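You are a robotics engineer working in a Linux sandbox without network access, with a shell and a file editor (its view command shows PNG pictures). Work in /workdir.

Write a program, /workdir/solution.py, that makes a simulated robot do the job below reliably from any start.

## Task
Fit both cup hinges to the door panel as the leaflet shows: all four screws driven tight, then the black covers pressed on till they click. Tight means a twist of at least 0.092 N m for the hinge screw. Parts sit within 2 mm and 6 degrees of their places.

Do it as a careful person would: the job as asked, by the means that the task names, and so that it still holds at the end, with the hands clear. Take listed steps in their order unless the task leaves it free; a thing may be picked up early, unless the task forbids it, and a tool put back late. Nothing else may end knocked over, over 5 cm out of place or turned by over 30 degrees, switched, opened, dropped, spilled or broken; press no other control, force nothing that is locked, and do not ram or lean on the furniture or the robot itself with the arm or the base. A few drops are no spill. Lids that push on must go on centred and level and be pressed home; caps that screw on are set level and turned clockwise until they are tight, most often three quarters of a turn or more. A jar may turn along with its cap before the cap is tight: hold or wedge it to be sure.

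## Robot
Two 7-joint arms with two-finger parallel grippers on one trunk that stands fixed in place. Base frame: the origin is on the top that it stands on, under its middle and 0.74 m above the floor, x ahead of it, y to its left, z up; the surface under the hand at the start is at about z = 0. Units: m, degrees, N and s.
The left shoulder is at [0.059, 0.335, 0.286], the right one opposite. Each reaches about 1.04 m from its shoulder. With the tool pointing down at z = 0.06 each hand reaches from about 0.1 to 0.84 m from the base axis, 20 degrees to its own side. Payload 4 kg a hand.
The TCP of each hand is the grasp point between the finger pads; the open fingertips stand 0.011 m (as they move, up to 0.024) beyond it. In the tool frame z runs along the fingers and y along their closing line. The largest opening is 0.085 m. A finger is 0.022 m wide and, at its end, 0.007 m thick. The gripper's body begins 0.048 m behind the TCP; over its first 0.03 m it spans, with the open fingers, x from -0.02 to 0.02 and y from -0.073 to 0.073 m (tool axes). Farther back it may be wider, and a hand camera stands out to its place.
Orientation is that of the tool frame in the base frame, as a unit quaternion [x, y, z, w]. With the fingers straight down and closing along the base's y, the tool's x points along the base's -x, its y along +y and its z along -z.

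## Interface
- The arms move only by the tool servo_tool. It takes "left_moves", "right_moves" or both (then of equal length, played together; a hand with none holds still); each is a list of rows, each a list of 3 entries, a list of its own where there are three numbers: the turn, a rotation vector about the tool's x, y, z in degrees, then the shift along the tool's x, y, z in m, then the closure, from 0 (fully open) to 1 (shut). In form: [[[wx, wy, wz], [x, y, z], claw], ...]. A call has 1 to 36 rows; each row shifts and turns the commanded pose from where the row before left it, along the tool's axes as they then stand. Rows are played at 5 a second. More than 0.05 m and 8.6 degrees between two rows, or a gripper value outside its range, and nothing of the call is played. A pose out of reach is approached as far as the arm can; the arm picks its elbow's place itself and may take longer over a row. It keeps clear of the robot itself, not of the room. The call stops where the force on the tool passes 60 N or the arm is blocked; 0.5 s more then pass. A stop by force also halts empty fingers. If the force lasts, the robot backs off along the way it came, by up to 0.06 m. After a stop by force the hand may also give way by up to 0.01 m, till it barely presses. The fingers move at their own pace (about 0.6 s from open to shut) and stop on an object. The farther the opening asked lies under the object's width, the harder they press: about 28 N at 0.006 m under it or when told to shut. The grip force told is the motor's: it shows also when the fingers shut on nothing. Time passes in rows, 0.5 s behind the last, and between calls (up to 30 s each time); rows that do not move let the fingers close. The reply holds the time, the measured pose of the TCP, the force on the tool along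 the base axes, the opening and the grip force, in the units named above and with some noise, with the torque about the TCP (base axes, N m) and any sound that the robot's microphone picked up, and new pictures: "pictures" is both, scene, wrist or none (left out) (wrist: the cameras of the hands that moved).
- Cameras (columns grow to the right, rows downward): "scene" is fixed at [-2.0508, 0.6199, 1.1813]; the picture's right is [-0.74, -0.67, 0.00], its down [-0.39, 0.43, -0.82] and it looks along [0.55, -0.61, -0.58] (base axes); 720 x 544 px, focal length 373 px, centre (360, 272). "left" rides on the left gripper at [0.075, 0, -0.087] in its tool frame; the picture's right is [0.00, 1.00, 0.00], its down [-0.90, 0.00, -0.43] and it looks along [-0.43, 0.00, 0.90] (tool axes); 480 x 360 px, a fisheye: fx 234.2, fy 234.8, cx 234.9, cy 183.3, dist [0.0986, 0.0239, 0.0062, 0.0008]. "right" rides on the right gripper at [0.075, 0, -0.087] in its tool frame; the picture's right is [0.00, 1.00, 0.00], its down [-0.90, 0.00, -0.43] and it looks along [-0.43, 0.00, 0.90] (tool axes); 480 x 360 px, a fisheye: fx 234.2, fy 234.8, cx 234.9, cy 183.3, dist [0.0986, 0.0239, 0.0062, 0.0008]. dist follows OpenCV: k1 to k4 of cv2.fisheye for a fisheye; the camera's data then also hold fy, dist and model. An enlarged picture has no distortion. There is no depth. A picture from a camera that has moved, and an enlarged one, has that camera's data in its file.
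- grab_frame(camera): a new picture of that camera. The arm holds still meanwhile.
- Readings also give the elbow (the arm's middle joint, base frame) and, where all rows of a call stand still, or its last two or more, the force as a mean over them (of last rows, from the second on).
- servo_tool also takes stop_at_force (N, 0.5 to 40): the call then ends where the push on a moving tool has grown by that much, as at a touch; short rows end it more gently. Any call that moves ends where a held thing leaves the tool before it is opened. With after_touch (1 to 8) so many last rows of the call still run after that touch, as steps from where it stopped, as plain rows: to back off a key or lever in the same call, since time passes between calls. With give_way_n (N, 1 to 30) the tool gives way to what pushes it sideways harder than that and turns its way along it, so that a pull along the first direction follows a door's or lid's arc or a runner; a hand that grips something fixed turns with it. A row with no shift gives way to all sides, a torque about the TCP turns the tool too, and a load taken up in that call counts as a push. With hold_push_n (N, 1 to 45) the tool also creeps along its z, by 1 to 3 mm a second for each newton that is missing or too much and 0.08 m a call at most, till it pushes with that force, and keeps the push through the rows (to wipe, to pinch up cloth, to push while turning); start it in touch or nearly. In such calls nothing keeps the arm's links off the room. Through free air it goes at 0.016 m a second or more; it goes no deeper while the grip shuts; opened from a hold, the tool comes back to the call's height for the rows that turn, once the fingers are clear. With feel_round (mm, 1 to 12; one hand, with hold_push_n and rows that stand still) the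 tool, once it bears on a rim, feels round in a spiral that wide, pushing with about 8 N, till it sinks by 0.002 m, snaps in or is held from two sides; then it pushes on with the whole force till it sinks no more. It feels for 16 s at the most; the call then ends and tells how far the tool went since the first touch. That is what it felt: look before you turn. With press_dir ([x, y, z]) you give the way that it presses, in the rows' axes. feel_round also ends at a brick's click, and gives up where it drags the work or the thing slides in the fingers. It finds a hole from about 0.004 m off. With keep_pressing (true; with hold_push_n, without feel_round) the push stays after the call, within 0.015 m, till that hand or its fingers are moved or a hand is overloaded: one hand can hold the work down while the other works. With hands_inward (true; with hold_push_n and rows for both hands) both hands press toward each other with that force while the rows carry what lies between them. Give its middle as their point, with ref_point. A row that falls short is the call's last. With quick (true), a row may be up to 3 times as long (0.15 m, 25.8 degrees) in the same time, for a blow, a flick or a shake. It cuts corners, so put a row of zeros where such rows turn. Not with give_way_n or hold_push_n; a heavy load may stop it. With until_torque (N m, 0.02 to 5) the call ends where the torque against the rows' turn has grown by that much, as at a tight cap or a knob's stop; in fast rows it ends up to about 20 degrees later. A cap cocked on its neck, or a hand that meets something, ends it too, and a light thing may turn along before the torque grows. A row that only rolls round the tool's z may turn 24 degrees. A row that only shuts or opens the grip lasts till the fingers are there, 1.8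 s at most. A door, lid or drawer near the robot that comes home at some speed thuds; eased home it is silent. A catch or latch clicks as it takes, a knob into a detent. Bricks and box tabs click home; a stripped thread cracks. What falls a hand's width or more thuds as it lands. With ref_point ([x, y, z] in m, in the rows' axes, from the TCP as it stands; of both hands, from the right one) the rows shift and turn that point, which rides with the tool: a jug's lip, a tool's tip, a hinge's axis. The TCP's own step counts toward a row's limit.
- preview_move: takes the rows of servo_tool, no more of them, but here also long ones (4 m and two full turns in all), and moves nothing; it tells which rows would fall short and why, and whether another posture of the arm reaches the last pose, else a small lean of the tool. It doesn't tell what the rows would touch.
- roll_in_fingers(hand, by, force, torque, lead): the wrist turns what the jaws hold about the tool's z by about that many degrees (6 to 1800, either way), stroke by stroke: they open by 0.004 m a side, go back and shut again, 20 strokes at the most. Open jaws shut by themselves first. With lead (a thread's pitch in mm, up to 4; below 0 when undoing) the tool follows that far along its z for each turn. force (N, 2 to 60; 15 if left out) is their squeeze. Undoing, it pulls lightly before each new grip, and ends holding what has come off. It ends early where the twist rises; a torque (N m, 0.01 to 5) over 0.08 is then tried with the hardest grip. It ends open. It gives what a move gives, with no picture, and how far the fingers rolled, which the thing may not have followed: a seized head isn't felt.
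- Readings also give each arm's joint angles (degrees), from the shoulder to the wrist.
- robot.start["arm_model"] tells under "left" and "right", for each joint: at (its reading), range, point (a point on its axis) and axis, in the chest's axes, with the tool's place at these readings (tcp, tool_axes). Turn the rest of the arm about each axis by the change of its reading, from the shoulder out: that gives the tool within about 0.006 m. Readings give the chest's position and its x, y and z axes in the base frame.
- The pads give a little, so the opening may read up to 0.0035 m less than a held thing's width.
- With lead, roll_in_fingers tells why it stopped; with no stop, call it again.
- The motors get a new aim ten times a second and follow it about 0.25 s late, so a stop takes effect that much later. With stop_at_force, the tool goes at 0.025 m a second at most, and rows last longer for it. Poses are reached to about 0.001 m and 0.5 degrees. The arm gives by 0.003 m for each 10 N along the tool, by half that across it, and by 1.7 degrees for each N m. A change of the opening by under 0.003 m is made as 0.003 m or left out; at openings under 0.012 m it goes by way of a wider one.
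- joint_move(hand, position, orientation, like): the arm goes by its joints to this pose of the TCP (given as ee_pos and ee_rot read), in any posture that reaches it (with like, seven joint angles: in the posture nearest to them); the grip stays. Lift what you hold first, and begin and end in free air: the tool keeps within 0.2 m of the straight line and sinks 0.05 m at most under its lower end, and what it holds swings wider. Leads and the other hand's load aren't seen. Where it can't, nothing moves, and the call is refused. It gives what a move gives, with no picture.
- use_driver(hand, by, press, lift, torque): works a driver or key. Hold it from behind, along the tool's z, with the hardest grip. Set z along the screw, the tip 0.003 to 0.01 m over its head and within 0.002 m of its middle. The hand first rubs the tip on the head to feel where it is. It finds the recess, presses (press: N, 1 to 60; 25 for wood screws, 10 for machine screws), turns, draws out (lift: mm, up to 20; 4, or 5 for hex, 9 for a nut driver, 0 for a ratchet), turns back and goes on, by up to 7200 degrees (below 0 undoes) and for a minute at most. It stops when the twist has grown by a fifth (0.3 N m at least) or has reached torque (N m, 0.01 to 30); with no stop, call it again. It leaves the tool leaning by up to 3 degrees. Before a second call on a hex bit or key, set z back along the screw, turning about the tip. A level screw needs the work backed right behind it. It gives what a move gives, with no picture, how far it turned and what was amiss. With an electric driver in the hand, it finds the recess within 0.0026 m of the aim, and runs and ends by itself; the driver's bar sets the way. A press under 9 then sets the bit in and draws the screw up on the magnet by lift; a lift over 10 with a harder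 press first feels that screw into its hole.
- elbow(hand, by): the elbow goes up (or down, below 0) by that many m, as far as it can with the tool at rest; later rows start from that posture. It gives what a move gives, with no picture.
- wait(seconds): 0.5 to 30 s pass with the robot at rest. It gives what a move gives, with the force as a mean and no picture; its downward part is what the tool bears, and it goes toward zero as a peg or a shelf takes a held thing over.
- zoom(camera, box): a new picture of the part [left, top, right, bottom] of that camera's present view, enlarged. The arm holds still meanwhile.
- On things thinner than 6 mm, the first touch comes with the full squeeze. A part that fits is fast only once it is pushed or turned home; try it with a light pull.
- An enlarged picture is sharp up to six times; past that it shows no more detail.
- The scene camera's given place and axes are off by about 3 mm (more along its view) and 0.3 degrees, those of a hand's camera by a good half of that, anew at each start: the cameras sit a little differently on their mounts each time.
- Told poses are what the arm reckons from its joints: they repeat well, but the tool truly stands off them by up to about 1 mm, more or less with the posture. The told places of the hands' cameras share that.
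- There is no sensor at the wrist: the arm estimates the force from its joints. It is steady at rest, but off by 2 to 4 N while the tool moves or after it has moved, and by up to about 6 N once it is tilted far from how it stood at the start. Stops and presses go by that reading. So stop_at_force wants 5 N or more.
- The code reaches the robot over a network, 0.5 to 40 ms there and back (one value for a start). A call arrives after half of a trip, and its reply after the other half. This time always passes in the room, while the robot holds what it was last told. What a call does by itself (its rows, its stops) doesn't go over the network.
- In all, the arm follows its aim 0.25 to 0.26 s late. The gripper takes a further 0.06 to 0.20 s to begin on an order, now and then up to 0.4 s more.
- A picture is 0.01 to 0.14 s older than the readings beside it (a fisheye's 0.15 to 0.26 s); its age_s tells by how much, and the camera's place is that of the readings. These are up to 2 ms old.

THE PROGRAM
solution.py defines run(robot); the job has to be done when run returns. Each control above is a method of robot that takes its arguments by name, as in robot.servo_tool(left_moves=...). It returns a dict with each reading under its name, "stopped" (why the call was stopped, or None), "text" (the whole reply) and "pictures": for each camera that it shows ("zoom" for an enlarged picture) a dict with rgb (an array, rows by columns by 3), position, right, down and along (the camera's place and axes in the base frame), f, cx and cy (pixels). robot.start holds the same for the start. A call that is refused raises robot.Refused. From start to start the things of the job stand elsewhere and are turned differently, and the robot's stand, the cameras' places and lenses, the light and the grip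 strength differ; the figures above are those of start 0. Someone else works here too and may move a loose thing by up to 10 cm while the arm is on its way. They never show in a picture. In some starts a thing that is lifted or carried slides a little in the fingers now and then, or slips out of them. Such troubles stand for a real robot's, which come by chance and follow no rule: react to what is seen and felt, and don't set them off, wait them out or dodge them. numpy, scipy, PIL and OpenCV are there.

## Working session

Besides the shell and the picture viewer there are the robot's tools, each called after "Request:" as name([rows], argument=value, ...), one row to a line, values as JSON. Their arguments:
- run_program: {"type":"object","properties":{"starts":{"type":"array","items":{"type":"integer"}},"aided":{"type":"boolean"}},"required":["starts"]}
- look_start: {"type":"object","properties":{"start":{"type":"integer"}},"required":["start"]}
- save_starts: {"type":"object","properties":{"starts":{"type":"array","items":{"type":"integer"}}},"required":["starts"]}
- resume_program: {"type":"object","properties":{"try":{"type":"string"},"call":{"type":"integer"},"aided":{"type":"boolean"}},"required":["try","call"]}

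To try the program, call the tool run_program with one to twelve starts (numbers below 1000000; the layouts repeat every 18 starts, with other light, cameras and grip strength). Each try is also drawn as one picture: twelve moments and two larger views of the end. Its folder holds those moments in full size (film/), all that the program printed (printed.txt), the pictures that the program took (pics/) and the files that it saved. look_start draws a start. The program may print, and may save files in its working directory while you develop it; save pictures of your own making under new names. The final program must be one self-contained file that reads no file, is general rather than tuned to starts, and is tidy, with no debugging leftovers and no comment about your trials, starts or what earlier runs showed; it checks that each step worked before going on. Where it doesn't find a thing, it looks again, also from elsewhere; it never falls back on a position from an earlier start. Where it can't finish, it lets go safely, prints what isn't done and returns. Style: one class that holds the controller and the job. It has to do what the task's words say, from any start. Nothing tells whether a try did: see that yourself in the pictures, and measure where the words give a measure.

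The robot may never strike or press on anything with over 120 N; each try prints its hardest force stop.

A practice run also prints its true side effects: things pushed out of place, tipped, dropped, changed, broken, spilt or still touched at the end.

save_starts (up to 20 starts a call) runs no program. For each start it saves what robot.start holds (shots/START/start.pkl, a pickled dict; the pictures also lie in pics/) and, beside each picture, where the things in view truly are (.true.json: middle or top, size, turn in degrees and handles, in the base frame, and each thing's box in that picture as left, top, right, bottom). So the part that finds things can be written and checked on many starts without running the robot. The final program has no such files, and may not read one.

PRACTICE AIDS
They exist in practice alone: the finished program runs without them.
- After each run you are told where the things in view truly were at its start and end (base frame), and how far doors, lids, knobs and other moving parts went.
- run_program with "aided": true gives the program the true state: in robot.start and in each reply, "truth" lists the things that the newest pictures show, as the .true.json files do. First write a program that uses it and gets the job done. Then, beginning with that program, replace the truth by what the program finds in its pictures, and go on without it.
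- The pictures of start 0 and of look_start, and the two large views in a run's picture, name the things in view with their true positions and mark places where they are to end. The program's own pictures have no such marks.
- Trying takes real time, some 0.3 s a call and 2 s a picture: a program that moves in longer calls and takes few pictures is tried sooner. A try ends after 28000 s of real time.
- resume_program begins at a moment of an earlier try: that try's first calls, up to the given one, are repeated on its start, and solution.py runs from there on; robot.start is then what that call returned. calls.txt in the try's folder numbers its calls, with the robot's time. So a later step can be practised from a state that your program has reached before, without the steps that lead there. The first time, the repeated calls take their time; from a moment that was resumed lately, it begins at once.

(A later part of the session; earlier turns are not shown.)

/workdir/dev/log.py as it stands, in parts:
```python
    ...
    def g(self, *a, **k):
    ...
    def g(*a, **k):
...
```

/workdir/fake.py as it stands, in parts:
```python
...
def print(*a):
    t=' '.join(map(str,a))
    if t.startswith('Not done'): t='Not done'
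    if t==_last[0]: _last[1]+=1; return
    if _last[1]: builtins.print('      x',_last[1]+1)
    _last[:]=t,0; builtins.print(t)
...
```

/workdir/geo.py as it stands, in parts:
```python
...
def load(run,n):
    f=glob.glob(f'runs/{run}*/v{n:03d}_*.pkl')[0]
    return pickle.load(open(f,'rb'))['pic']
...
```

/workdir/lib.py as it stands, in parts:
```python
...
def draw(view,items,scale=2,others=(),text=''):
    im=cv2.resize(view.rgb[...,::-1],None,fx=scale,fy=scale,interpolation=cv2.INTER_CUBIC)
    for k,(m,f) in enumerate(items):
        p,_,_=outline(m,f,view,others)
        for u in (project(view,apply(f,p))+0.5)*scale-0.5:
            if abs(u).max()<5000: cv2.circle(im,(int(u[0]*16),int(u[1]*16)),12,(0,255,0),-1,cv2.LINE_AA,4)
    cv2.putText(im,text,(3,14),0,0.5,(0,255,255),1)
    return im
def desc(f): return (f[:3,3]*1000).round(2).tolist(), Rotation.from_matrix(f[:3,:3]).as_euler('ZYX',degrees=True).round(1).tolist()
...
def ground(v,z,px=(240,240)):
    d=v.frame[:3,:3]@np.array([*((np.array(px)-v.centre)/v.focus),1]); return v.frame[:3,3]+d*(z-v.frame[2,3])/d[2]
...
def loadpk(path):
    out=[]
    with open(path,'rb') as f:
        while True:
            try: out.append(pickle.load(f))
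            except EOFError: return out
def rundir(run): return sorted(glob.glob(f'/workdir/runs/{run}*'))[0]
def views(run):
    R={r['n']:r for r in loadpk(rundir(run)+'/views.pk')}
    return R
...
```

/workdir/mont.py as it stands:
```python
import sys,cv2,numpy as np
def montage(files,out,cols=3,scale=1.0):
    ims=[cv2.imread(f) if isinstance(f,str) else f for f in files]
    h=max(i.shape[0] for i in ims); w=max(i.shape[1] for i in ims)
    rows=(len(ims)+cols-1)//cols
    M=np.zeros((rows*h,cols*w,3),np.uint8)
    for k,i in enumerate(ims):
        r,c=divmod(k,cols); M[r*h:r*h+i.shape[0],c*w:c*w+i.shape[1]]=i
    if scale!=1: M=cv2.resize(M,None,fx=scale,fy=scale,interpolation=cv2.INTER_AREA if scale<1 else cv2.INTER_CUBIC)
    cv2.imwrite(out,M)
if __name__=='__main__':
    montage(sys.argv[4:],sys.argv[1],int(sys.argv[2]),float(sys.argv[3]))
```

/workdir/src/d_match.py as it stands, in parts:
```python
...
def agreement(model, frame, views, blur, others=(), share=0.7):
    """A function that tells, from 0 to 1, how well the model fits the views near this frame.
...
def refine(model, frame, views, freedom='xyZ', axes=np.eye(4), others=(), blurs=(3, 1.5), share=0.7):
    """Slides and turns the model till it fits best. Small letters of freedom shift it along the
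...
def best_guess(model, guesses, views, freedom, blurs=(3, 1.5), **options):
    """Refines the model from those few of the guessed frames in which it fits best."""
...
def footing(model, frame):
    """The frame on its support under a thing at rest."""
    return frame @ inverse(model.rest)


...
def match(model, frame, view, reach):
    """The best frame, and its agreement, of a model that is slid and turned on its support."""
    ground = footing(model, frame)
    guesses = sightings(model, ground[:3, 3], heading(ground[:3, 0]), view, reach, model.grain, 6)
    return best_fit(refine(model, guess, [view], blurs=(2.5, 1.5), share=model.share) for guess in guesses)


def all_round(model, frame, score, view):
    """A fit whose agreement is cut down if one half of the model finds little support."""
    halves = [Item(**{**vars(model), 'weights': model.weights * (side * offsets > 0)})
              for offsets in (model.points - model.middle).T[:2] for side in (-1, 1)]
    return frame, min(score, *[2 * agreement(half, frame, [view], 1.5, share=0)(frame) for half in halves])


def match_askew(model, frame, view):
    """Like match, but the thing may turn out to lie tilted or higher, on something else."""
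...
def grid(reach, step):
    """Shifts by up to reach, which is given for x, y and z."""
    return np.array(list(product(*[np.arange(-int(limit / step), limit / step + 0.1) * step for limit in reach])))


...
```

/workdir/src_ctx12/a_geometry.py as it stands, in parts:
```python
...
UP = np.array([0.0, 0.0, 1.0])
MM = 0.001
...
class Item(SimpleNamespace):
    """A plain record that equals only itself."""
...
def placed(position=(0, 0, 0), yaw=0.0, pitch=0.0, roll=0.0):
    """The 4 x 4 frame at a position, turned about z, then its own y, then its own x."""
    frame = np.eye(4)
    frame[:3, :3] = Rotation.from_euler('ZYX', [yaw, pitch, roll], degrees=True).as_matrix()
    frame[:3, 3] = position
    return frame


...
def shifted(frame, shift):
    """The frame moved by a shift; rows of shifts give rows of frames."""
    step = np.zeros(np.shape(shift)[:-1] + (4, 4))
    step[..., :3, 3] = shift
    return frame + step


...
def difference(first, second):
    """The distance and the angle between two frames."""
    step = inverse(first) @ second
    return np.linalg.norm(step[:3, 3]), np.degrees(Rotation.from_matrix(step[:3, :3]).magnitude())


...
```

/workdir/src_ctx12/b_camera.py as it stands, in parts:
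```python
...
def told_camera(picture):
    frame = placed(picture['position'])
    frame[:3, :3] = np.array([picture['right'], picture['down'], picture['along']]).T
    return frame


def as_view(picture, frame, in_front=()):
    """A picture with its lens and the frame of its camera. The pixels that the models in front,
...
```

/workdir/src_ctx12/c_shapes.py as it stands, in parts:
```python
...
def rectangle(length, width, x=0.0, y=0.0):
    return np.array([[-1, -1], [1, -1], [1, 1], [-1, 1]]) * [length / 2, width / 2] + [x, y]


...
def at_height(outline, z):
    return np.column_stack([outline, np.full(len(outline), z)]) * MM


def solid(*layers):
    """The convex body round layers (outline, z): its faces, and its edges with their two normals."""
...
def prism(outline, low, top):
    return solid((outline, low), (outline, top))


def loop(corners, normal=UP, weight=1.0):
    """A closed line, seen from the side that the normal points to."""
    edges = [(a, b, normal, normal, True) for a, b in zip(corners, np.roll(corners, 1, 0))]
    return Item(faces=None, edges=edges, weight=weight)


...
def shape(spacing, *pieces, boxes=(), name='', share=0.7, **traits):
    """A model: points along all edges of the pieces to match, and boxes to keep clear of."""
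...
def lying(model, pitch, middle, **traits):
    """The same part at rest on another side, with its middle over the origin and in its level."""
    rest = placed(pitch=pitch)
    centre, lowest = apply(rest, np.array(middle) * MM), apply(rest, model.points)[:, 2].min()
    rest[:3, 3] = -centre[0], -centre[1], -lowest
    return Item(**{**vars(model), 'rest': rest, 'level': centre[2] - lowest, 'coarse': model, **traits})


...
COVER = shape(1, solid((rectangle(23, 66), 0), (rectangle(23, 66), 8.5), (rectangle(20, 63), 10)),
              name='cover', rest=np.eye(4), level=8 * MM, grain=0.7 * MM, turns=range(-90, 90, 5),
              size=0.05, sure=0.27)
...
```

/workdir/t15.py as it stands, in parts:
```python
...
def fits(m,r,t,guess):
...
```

Request:
resume_program(try="045_start161", call=725, aided=true)

```text
start 161: the program ran to its end; ended at 1280 s after 47 calls; force stops 0; side effects: none; picture: runs/046_start161/film.png
truly, at the start (base frame, m): laminated door panel middle [0.355, 0.065, 0.009], turned -90.0 degrees; cup hinge middle [0.344, -0.209, 0.038], turned -94.0 degrees; cup hinge middle [0.409, -0.146, 0.038], turned 61.0 degrees; hinge screw middle [0.142, 0.149, 0.003], turned -104.0 degrees; hinge screw middle [0.218, -0.085, 0.003], turned -170.0 degrees; hinge screw middle [0.232, 0.191, 0.003], turned -26.0 degrees; hinge screw middle [0.171, -0.096, 0.003], turned 145.0 degrees; hinge cover middle [0.289, -0.15, 0.005], turned -1.0 degrees; hinge cover middle [0.096, -0.109, 0.005], turned -109.0 degrees; electric cross screwdriver middle [0.43, 0.282, 0.159], turned 0.0 degrees; way bar (green end pushed in: it drives in; red: o middle [0.43, 0.277, 0.108], slid to 0.005 (shut -0.005, open 0.005); door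 hinges leaflet middle [0.606, 0.122, 0.133], turned -91.0 degrees; electric cross screwdriver shaft middle [0.43, 0.283, 0.055], turned to -0.0 degrees (shut 0.0, open 360.0); tool block middle [0.43, 0.283, 0.035], turned 0.0 degrees; plywood drawer bottom middle [0.472, -0.37, 0.084], turned -90.0 degrees; short divider middle [0.367, -0.37, 0.032], turned -90.0 degrees
truly, at the end (base frame, m): laminated door panel middle [0.353, 0.064, 0.009], turned -90.0 degrees; cup hinge middle [0.43, 0.149, 0.044], turned -89.0 degrees; cup hinge middle [0.431, -0.021, 0.044], turned -90.0 degrees; hinge cover middle [0.422, -0.021, 0.023], turned -90.0 degrees; hinge cover middle [0.418, 0.148, 0.029], turned -89.0 degrees; oak drawer front middle [0.239, -0.615, 0.031], turned -90.0 degrees; left drawer side middle [0.381, -0.78, 0.031], turned -92.0 degrees; short divider middle [0.295, -0.37, 0.032], turned -90.0 degrees; short divider middle [0.331, -0.37, 0.032], turned -90.0 degrees; short divider middle [0.367, -0.37, 0.032], turned -90.0 degrees; plywood drawer bottom middle [0.472, -0.37, 0.084], turned -90.0 degrees; electric cross screwdriver middle [0.43, 0.281, 0.159], turned 0.0 degrees; long divider middle [0.403, -0.37, 0.032], turned -90.0 degrees; cross screwdriver middle [0.35, 0.363, 0.015], turned 0.0 degrees; divider rack middle [0.385, -0.37, 0.013], turned -90.0 degrees; long divider middle [0.439, -0.37, 0.032], turned -90.0 degrees
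truly, parts that move: way bar (green end pushed in: it drives in; red: o slides from -5 (shut) to 5 (open) mm: 5 at the start, 5 to 5 on the way, 5 at the end; electric cross screwdriver shaft turns from 0 (shut) to 360 (open) degrees: -0 at the start, -7777.9 to -0 on the way, -7777.9 at the end
Trying to press the cover on the left hinge: the arm has no clear way to its goal.
Trying to press the cover on the left hinge: the arm has no clear way to its goal.
Trying to press the cover on the left hinge: the arm has no clear way to its goal.
Trying to press the cover on the left hinge: the arm has no clear way to its goal.
Trying to press the cover on the left hinge: the arm has no clear way to its goal.
Trying to press the cover on the left hinge: the arm has no clear way to its goal.
Trying to press the cover on the left hinge: the arm has no clear way to its goal.
Trying to press the cover on the left hinge: the arm has no clear way to its goal.
Trying to press the cover on the left hinge: the arm has no clear way to its goal.
Trying to press the cover on the left hinge: the arm has no clear way to its goal.
Trying to press the cover on the left hinge: the arm has no clear way to its goal.
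Trying to press the cover on the left hinge: the arm has no clear way to its goal.
Trying to press the cover on the left hinge: the arm has no clear way to its goal.
Trying to press the cover on the left hinge: the arm has no clear way to its goal.
Not done: press the cover on the left hinge.
sim 1280.3 real 1477 calls [45, 10]
```

```bash
cd /workdir && grep -v -e ' fit ' -e ' view ' runs/046_start161/log.txt | head -40 | cut -c1-200
```

```text
1196.0 c0    > calibrate r
1202.5 c12      mount (74.8 -0.5 -87.1|89.9 -0.1 -25.6)
1204.1 c13   > calibrate l
1204.1 c15      mount (75.4 -0.1 -86.6|89.9 -0.0 -25.5)
1206.5 c16   [ 10.1  30.7 -22.7 108.7  16.3  44.  137.3] (427.0 147.8 113.3|1 0)
1206.5 c16   > fit_cover l the left hinge
1206.5 c16   >> fetch l cover
1206.5 c16      choose 0 finite 0 -> None 0.0s
1206.5 c16      choose 21 finite 21 -> ('right', np.float64(9.66), ['(412.3 149.0 79.3|180 60)', '(338.6 -18.5 77.8|120 60)']) 1.3s
1206.5 c16   >>> take l 
1206.5 c16   >>>> park l
1220.0 c19      at l (266.4 630.0 349.6|-125 -0) J [-38, 7, 20, 91, -3, 82, 4]
1220.0 c19   !! TROUBLE in travel : the arm has no clear way to its goal
1220.0 c19   > fit_cover r the left hinge
1220.0 c19   >> fetch r cover
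1221.7 c20      * elbow stop:  heard: None turned None (270.9 -623.0 349.7|45 -0) F [1.4, 1.6, -0.5] T [-0.24, 0.36, 0.17] open 0.0156
1221.7 c20      choose 0 finite 0 -> None 0.0s
1224.5 c21      * elbow stop:  heard: None turned None (271.0 -622.9 349.6|45 -0) F [1.4, 1.6, -0.5] T [-0.26, 0.35, 0.18] open 0.0156
1224.5 c21      choose 21 finite 21 -> ('right', np.float64(12.26), ['(412.3 149.0 79.3|180 60)', '(338.6 -18.5 77.8|120 60)']) 0.6s
1224.5 c21   >>> take r 
1224.5 c21   !! TROUBLE in travel : the arm has no clear way to its goal
1224.5 c21   > start_afresh r
1224.5 c21   >> park r
1224.5 c21   > fit_cover r the left hinge
1224.5 c21   >> fetch r cover
1226.1 c22      * elbow stop:  heard: None turned None (271.0 -622.9 349.5|45 -0) F [1.4, 1.6, -0.5] T [-0.25, 0.37, 0.18] open 0.0156
1226.1 c22      choose 0 finite 0 -> None 0.0s
1228.6 c23      * elbow stop:  heard: None turned None (271.0 -622.9 349.6|45 -0) F [1.4, 1.6, -0.5] T [-0.26, 0.37, 0.17] open 0.0156
1228.6 c23      choose 21 finite 21 -> ('right', np.float64(15.01), ['(412.3 149.0 79.3|180 60)', '(338.6 -18.5 77.8|120 60)']) 0.4s
1228.6 c23   >>> take r 
1228.6 c23   !! TROUBLE in travel : the arm has no clear way to its goal
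1228.6 c23   > fit_cover r the left hinge
1228.6 c23   >> fetch r cover
1230.0 c24      * elbow stop:  heard: None turned None (270.9 -622.9 349.5|45 -0) F [1.4, 1.6, -0.5] T [-0.27, 0.36, 0.17] open 0.0156
1230.0 c24      choose 0 finite 0 -> None 0.0s
1232.9 c25      * elbow stop:  heard: None turned None (270.9 -622.9 349.5|45 -0) F [1.3, 1.5, -0.5] T [-0.24, 0.35, 0.17] open 0.0156
1232.9 c25      choose 21 finite 21 -> ('right', np.float64(18.12), ['(412.3 149.0 79.3|180 60)', '(338.6 -18.5 77.8|120 60)']) 0.6s
1232.9 c25   >>> take r 
1232.9 c25   !! TROUBLE in travel : the arm has no clear way to its goal
1232.9 c25   > fit_cover r the left hinge
```

```bash
cd /workdir && cat lib.py | head -50; python - <<'E'
import cv2,numpy as np
a=cv2.imread('runs/045_start161/pics/724_zoom.png')[170:320,60:430]
b=cv2.imread('runs/045_start161/pics/734_zoom.png')[140:310,20:460]
a=cv2.resize(a,None,fx=3,fy=3,interpolation=cv2.INTER_CUBIC); b=cv2.resize(b,(a.shape[1],430),interpolation=cv2.INTER_CUBIC)
im=np.vstack([a,b]); im=(255*(im/255)**0.55).astype(np.uint8)
cv2.imwrite('pics/m1.png',im)
E
```

```text
import glob,pickle,time,json,os,sys
for f in sorted(glob.glob('/workdir/src/[a-m]_*.py')): exec(compile(open(f).read(),f,'exec'))
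from mont import montage
np.set_printoptions(precision=4,suppress=True,linewidth=170)
HINGE1, HINGE2, HINGE3, HINGE4, HINGE5, HINGE6 = HINGES[1:]
def old(run,n): return as_view(pickle.load(open(glob.glob(f'runs/{run}*/v{n:03d}_*.pkl')[0],'rb'))['pic'])
def draw(view,items,scale=2,others=(),text=''):
    im=cv2.resize(view.rgb[...,::-1],None,fx=scale,fy=scale,interpolation=cv2.INTER_CUBIC)
    for k,(m,f) in enumerate(items):
        p,_,_=outline(m,f,view,others)
        for u in (project(view,apply(f,p))+0.5)*scale-0.5:
            if abs(u).max()<5000: cv2.circle(im,(int(u[0]*16),int(u[1]*16)),12,(0,255,0),-1,cv2.LINE_AA,4)
    cv2.putText(im,text,(3,14),0,0.5,(0,255,255),1)
    return im
def desc(f): return (f[:3,3]*1000).round(2).tolist(), Rotation.from_matrix(f[:3,:3]).as_euler('ZYX',degrees=True).round(1).tolist()
def rec(run): return pickle.load(open(glob.glob(f'runs/{run}*/views.pkl')[0],'rb'))
def ground(v,z,px=(240,240)):
    d=v.frame[:3,:3]@np.array([*((np.array(px)-v.centre)/v.focus),1]); return v.frame[:3,3]+d*(z-v.frame[2,3])/d[2]
def truth(V,name):
    return list({tuple(t['centre']):t for v in V for t in v['truth'] if t['name'].startswith(name)}.values())
def loadpk(path):
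    out=[]
    with open(path,'rb') as f:
        while True:
            try: out.append(pickle.load(f))
            except EOFError: return out
def rundir(run): return sorted(glob.glob(f'/workdir/runs/{run}*'))[0]
def views(run):
    R={r['n']:r for r in loadpk(rundir(run)+'/views.pk')}
    return R
def V_(r,mask=True,load=False):
    front=[(fingers(round(r['opening']/MM)),r['tool'])] if mask else []
    if load and r['load']: front.append((globals()[r['load']],r['tool']@r['hold']))
    return as_view({**r['pic'],'rgb':cv2.imdecode(r['pic']['rgb'],1)[...,::-1]},r['cam'] if 'cam' in r else told_camera(r['pic'])@placed(r['offset']),front)
RUNS=lambda p:[d[len('/workdir/runs/'):] for d in sorted(glob.glob('/workdir/runs/'+p+'*'))]
def job_at(r,drop=()):
    """A HingeFitter without a robot that knows what the run knew at a view."""
    g=globals()
    j=HingeFitter.__new__(HingeFitter); j.things=[]; j.mirages=[]; j.missed_at=[]; j.load=None; j.setbacks=0
    j.cups=[Item(seat=placed((x*MM,y*MM,CUP_FLOOR)),hinge=None) for x,y in CUPS]; j.holes=[Item(cup=c,y=y,screw=None) for c in j.cups for y in HOLES_Y]
    for m,f,s in r['things']:
        if m in drop and s is None: continue
        t=j.add(g[m],f); t.seat=s
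        if m=='PANEL': j.panel=t
        if m=='WALL': j.wall=t
        if m=='HINGE' and s is not None: j.cups[int(s[1,3]>0)].hinge=t
    return j
```

View /workdir/pics/m1.png

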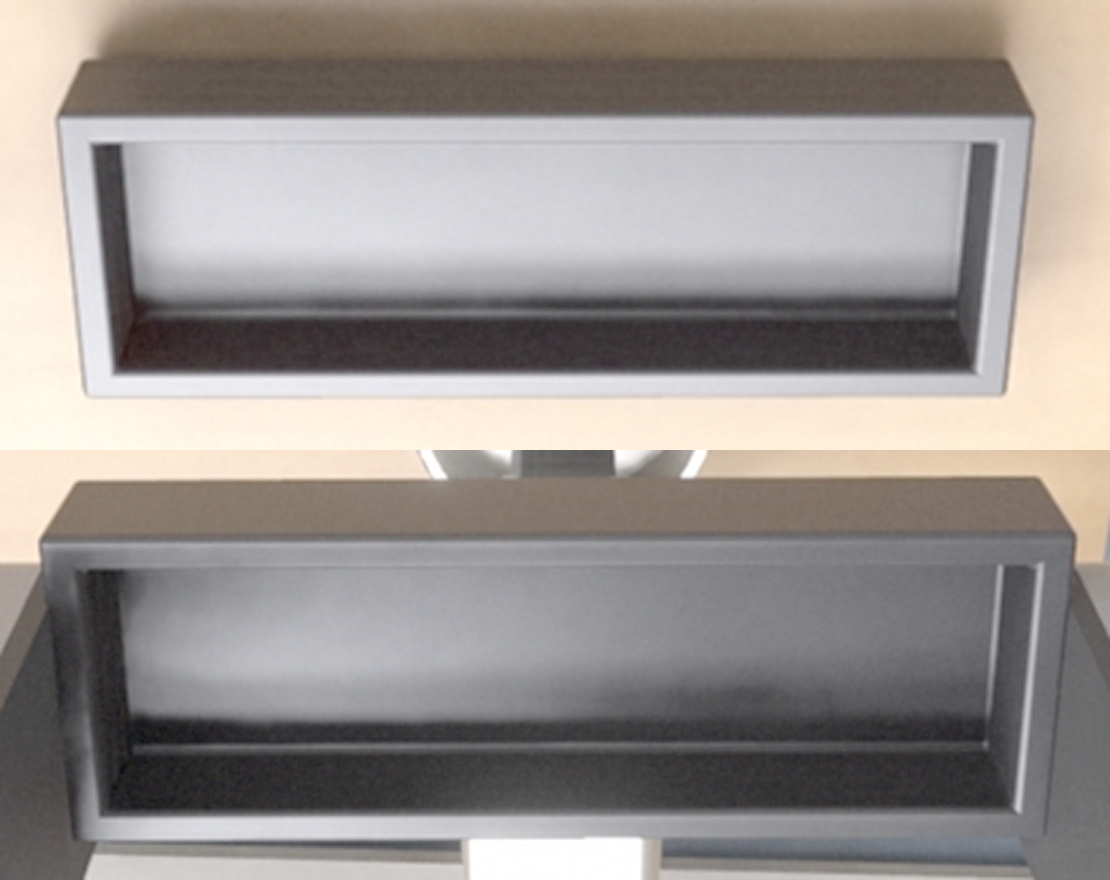

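```bash
cd /workdir && cat > t42.py <<'E'
from lib import *
def hollow(depth=8,w=18.8,l=61.6,wt=2):
    walls=[prism(rectangle(11.5-w/2,66,s*(11.5+w/2)/2),0,depth) for s in(-1,1)]+[prism(rectangle(w,33-l/2,0,s*(33+l/2)/2),0,depth) for s in(-1,1)]
    H=shape(1,*walls,solid((rectangle(23,66),depth),(rectangle(20,63),10)),loop(at_height(rectangle(w-0.2,l-0.2),depth-0.1),-UP,wt),
        name='cover',grain=0.7*MM,turns=range(-90,90,5),size=0.05,sure=0.27)
    return H
def pic(n):
    p=json.load(open(f'runs/045_start161/pics/{n}_zoom.json')); p['rgb']=cv2.imread(f'runs/045_start161/pics/{n}_zoom.png')[...,::-1]
    return as_view(p,told_camera(p))
if __name__=='__main__':
    v=pic(724); g=ground(v,0.023); g[2]=0.018
    print(desc(match_askew(COVER,placed(g),v)[0]),match_askew(COVER,placed(g),v)[1])
    for d in (7,7.5,8,8.5):
      for w,l in ((18.4,61.2),(18.8,61.6),(19,62),(19.4,62.4)):
        U=lying(hollow(d,w,l),180,(0,0,5),level=0.01)
        f,s=match(U,placed(g)@U.rest,v,0.017); f,s=refine(U,f,[v],'xyzZ',blurs=(2,1.5))
        print(d,w,l,desc(f)[0],round(s,3))
    U=lying(hollow(),180,(0,0,5),level=0.01); f,s=match_askew(U,placed(g)@U.rest,v); print(desc(f),s)
    cv2.imwrite('pics/m1.png',draw(v,[(U,f)],2)[300:660])
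E
python t42.py
```

```text
([326.41, -15.86, 12.79], [-7.5, 6.7, -0.2]) 0.6106479747177471
7 18.4 61.2 [324.43, -16.0, 27.63] 0.431
7 18.8 61.6 [324.72, -16.11, 26.78] 0.451
7 19 62 [322.13, -16.8, 30.8] 0.554
7 19.4 62.4 [322.76, -15.04, 29.8] 0.576
7.5 18.4 61.2 [324.53, -15.99, 27.97] 0.486
7.5 18.8 61.6 [324.28, -15.96, 28.05] 0.465
7.5 19 62 [324.14, -15.75, 28.15] 0.47
7.5 19.4 62.4 [322.63, -16.84, 30.09] 0.556
8 18.4 61.2 [324.78, -15.96, 28.06] 0.482
8 18.8 61.6 [325.01, -16.14, 27.29] 0.492
8 19 62 [324.41, -15.82, 28.13] 0.459
8 19.4 62.4 [324.05, -16.5, 28.23] 0.47
8.5 18.4 61.2 [323.54, -16.0, 29.31] 0.485
8.5 18.8 61.6 [324.34, -16.09, 28.22] 0.457
8.5 19 62 [324.82, -16.16, 27.23] 0.469
8.5 19.4 62.4 [324.51, -15.76, 28.14] 0.465
([324.54, -16.08, 28.0], [172.6, 0.0, 180.0]) 0.5652846224826497
```

```bash
cd /workdir && cat > t43.py <<'E'
from t42 import *
v=pic(724); v2=pic(734)
def part(pieces): return shape(1,*pieces)
U=lying(hollow(),180,(0,0,5),level=0.01)
f=placed((0.32454,-0.01608,0.028),172.6,0,180)
# outer box only
box=shape(1,prism(rectangle(23,66),0,8.5))
f,s=refine(box,f,[v],'xyzZ',blurs=(3,1.5,1)); print(desc(f),s)
for z,name in ((0,'mouth'),(7,'floor'),(8,'floor')):
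    for axis in (0,1):
        out=[]
        for d in np.arange(-3.5,0.1,0.25):
            r=[]
            for side in (-1,1):
                if axis==0: a,b=[(side*(11.5+d),y,z) for y in(-25,25)]
                else: a,b=[(x,side*(33+d),z) for x in(-6,6)]
                m=shape(0.5,Item(faces=None,edges=[(np.array(a)*MM,np.array(b)*MM,-UP,-UP,True)],weight=1))
                r.append(agreement(m,f,[v],1.5,share=0)(f))
            out.append('%.2f:%.2f/%.2f'%(d,*r))
        print(name,z,'xy'[axis],' '.join(out))
cv2.imwrite('pics/m1.png',draw(v,[(U,f)],3)[500:950,150:1350])
E
python t43.py
```

```text
([324.27, -15.87, 28.25], [172.8, 0.0, 180.0]) 0.49658073691509397
mouth 0 x -3.50:0.18/0.01 -3.25:0.03/0.09 -3.00:0.02/0.17 -2.75:0.20/0.10 -2.50:0.63/0.06 -2.25:0.93/0.32 -2.00:0.70/0.51 -1.75:0.25/0.49 -1.50:0.03/0.07 -1.25:0.04/0.01 -1.00:0.27/0.13 -0.75:0.57/0.60 -0.50:0.32/0.94 -0.25:0.15/0.59 0.00:0.31/0.14
mouth 0 y -3.50:0.14/0.01 -3.25:0.01/0.01 -3.00:0.01/0.13 -2.75:0.00/0.61 -2.50:0.04/0.90 -2.25:0.35/0.37 -2.00:0.88/0.02 -1.75:0.72/0.05 -1.50:0.17/0.09 -1.25:0.01/0.04 -1.00:0.04/0.16 -0.75:0.15/0.56 -0.50:0.25/0.56 -0.25:0.67/0.21 0.00:0.60/0.72
floor 7 x -3.50:0.39/0.52 -3.25:0.39/0.11 -3.00:0.17/0.01 -2.75:0.55/0.04 -2.50:0.83/0.22 -2.25:0.47/0.43 -2.00:0.10/0.19 -1.75:0.02/0.02 -1.50:0.08/-0.00 -1.25:0.26/0.01 -1.00:0.19/0.03 -0.75:0.07/0.03 -0.50:0.03/0.18 -0.25:0.00/0.23 0.00:0.02/0.08
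floor 7 y -3.50:0.01/0.01 -3.25:0.00/0.05 -3.00:0.03/0.46 -2.75:0.34/0.80 -2.50:0.78/0.40 -2.25:0.56/0.01 -2.00:0.08/-0.05 -1.75:-0.05/-0.04 -1.50:-0.05/0.01 -1.25:-0.05/0.33 -1.00:-0.02/0.81 -0.75:0.20/0.63 -0.50:0.71/0.11 -0.25:0.80/0.02 0.00:0.31/0.07
floor 8 x -3.50:0.31/0.01 -3.25:0.11/0.03 -3.00:0.37/0.18 -2.75:0.39/0.45 -2.50:0.17/0.23 -2.25:0.44/0.04 -2.00:0.79/-0.00 -1.75:0.61/0.01 -1.50:0.22/0.03 -1.25:0.03/0.03 -1.00:0.04/0.14 -0.75:0.20/0.23 -0.50:0.23/0.11 -0.25:0.12/0.04 0.00:0.04/0.32
floor 8 y -3.50:-0.04/0.01 -3.25:0.01/0.01 -3.00:0.00/0.08 -2.75:0.05/0.51 -2.50:0.40/0.75 -2.25:0.76/0.31 -2.00:0.46/-0.01 -1.75:0.04/-0.05 -1.50:-0.05/-0.04 -1.25:-0.05/0.02 -1.00:-0.05/0.36 -0.75:-0.02/0.79 -0.50:0.24/0.55 -0.25:0.73/0.09 0.00:0.73/0.02
```

View /workdir/pics/m1.png

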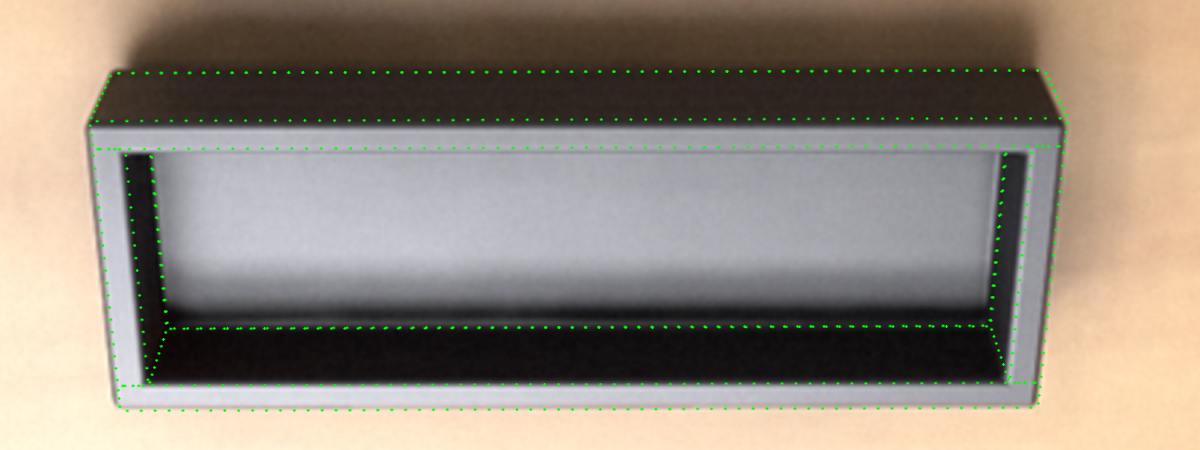

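```bash
cd /workdir && cat > t44.py <<'E'
from t42 import *
S=[]
for run in RUNS('03[357]')+RUNS('04[134]'):
    try: F=loadpk(rundir(run)+'/fits.pk'); R=views(run)
    except FileNotFoundError: continue
    for f in F:
        if f['model']=='COVER' and f['ctx'][-1]=='locate' and f['guess'] is not None: S.append((run,R[f['n']],f))
pickle.dump(S,open('coverviews.pk','wb')); print(len(S))
E
python t44.py; cat > t45.py <<'E'
from t42 import *
from multiprocessing import Pool
S=pickle.load(open('coverviews.pk','rb'))
H=hollow(); U=lying(H,180,(0,0,5),level=0.01); SD=[lying(H,p,(0,0,5),level=0.02) for p in(90,-90)]
FL=Item(**{**vars(H),'weights':1.0*(H.weights>1)})
def test(v,guess):
    flat,s0=all_round(COVER,*match(COVER,guess,v,0.017),v)
    g=footing(COVER,flat)
    f,s=match(U,g@U.rest,v,0.017)
    fl=max(agreement(FL,x,[v],1.5,share=0)(x) for x in shifted(f,grid((0.6*MM,0.6*MM,0),0.3*MM)))
    x=g@U.rest; fl0=best_guess(FL,shifted(x,grid((MM,MM,0),0.5*MM)),[v],'xy',(2,1.5),share=0)
    ss=[all_round(m,*match(m,g@m.rest,v,0.017),v)[1] for m in SD]
    return np.round([s0,s,fl,difference(x,f)[0]*1e3,fl0[1],difference(x,fl0[0])[0]*1e3,*ss],2)
def one(k):
    run,r,f=S[k]; return run[5:],r['n'],round(f['score'],2),test(V_(r),f['guess'])
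if __name__=='__main__':
    v=pic(724); g=ground(v,0.023); g[2]=0.018; print('UP',test(v,placed(g)))
    with Pool(2) as p: O=p.map(one,range(len(S)))
    pickle.dump(O,open('t45.pk','wb'))
    O=[o for o in O if o[2]>0.27]; print(len(O))
    for key,name in ((lambda o:o[3][1]/o[2],'U/true'),(lambda o:o[3][2],'fl'),(lambda o:o[3][4],'fl0'),(lambda o:max(o[3][6:])/o[2],'side/true')):
        print(name,np.percentile([key(o) for o in O],[50,90,99]).round(2))
        for o in sorted(O,key=key)[::-1][:5]: print('  ',*o)
E
time python t45.py
```

```text
215
UP [0.29 0.47 0.79 0.27 0.52 0.68 0.24 0.24]
211
U/true [0.49 0.61 0.69]
   tart109 144 0.37 [ 0.37  0.3   0.35  2.58  0.38  1.7   0.05 -0.02]
   tart108 133 0.35 [0.2  0.25 0.39 3.65 0.11 0.86 0.05 0.  ]
   tart98 114 0.61 [0.61 0.42 0.75 5.92 0.68 5.49 0.   0.37]
   tart97 153 0.61 [0.61 0.41 0.76 6.3  0.66 5.79 0.27 0.36]
   tart84 153 0.6 [0.6  0.4  0.75 6.13 0.66 5.63 0.17 0.34]
fl [0.3  0.74 0.78]
   tart138 120 0.68 [0.53 0.42 0.78 6.12 0.69 5.67 0.26 0.35]
   tart134 134 0.69 [0.69 0.41 0.78 6.02 0.65 5.6  0.13 0.14]
   tart133 141 0.69 [0.68 0.41 0.78 6.22 0.03 2.06 0.23 0.34]
   tart131 166 0.76 [ 0.62  0.29  0.78 13.4   0.    0.78  0.21  0.04]
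   tart151 131 0.64 [0.6  0.42 0.77 6.21 0.03 1.74 0.05 0.35]
fl0 [0.04 0.43 0.68]
   tart138 120 0.68 [0.53 0.42 0.78 6.12 0.69 5.67 0.26 0.35]
   tart121 118 0.74 [0.6  0.33 0.03 2.24 0.68 6.19 0.09 0.36]
   tart98 114 0.61 [0.61 0.42 0.75 5.92 0.68 5.49 0.   0.37]
   tart133 83 0.67 [0.37 0.35 0.69 1.33 0.67 1.37 0.24 0.29]
   tart115 128 0.65 [0.65 0.41 0.76 5.96 0.67 5.51 0.07 0.35]
side/true [0.28 0.53 0.67]
   tart108 132 0.32 [0.11 0.18 0.   5.2  0.04 2.07 0.18 0.33]
   tart108 141 0.42 [0.41 0.18 0.3  4.57 0.22 2.1  0.29 0.17]
   tart97 182 0.55 [ 0.55  0.3   0.41  1.34  0.43  2.27  0.37 -0.02]
   tart75 118 0.63 [ 0.63  0.41  0.71 10.04  0.1   2.25  0.06  0.41]
   tart98 114 0.61 [0.61 0.42 0.75 5.92 0.68 5.49 0.   0.37]
real	1m52.819s
user	3m32.147s
sys	0m5.474s
```

```bash
cd /workdir && cat > t46.py <<'E'
from t42 import *
O=pickle.load(open('t45.pk','rb')); S=pickle.load(open('coverviews.pk','rb'))
ims=[]
for o,(run,r,f) in zip(O,S):
    a=o[3]; b=max(a[1],*a[6:])
    if b>0.9*a[0]:
        print(*o, desc(f['frame'])); 
        if b>0.27: ims.append(draw(V_(r),[],0.6,text=f'{o[0]} {o[1]}'))
while len(ims)%4: ims.append(ims[0]*0)
ims=[cv2.resize(i,(288,288)) for i in ims]
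cv2.imwrite('pics/m1.png',np.vstack([np.hstack(ims[k:k+4]) for k in range(0,len(ims),4)]))
E
python t46.py
```

```text
tart106 114 0.01 [ 0.01  0.01  0.   23.24  0.01  1.75  0.01  0.  ] ([365.5, -191.0, 7.11], [10.6, 8.3, 6.8])
tart108 132 0.32 [0.11 0.18 0.   5.2  0.04 2.07 0.18 0.33] ([237.9, -31.52, 18.46], [-88.2, -6.4, -2.8])
tart108 133 0.35 [0.2  0.25 0.39 3.65 0.11 0.86 0.05 0.  ] ([236.12, -21.17, 16.5], [-79.2, 38.3, 14.9])
tart108 134 0.19 [ 0.11  0.18  0.16  2.51  0.04  2.84  0.21 -0.01] ([235.17, -30.45, 16.5], [-89.9, 0.0, 0.0])
tart130 110 0.01 [ 0.    0.07  0.14 16.52  0.01  1.54  0.04  0.04] ([287.11, -63.93, 13.07], [8.4, -5.2, -21.6])
tart133 83 0.67 [0.37 0.35 0.69 1.33 0.67 1.37 0.24 0.29] ([30.33, -97.47, 0.22], [-58.3, -0.1, -0.4])
tart134 121 -0.0 [-0.03  0.18  0.33 16.78 -0.04  1.39  0.16 -0.  ] ([352.46, -112.45, 0.0], [1.4, 0.0, 0.0])
```

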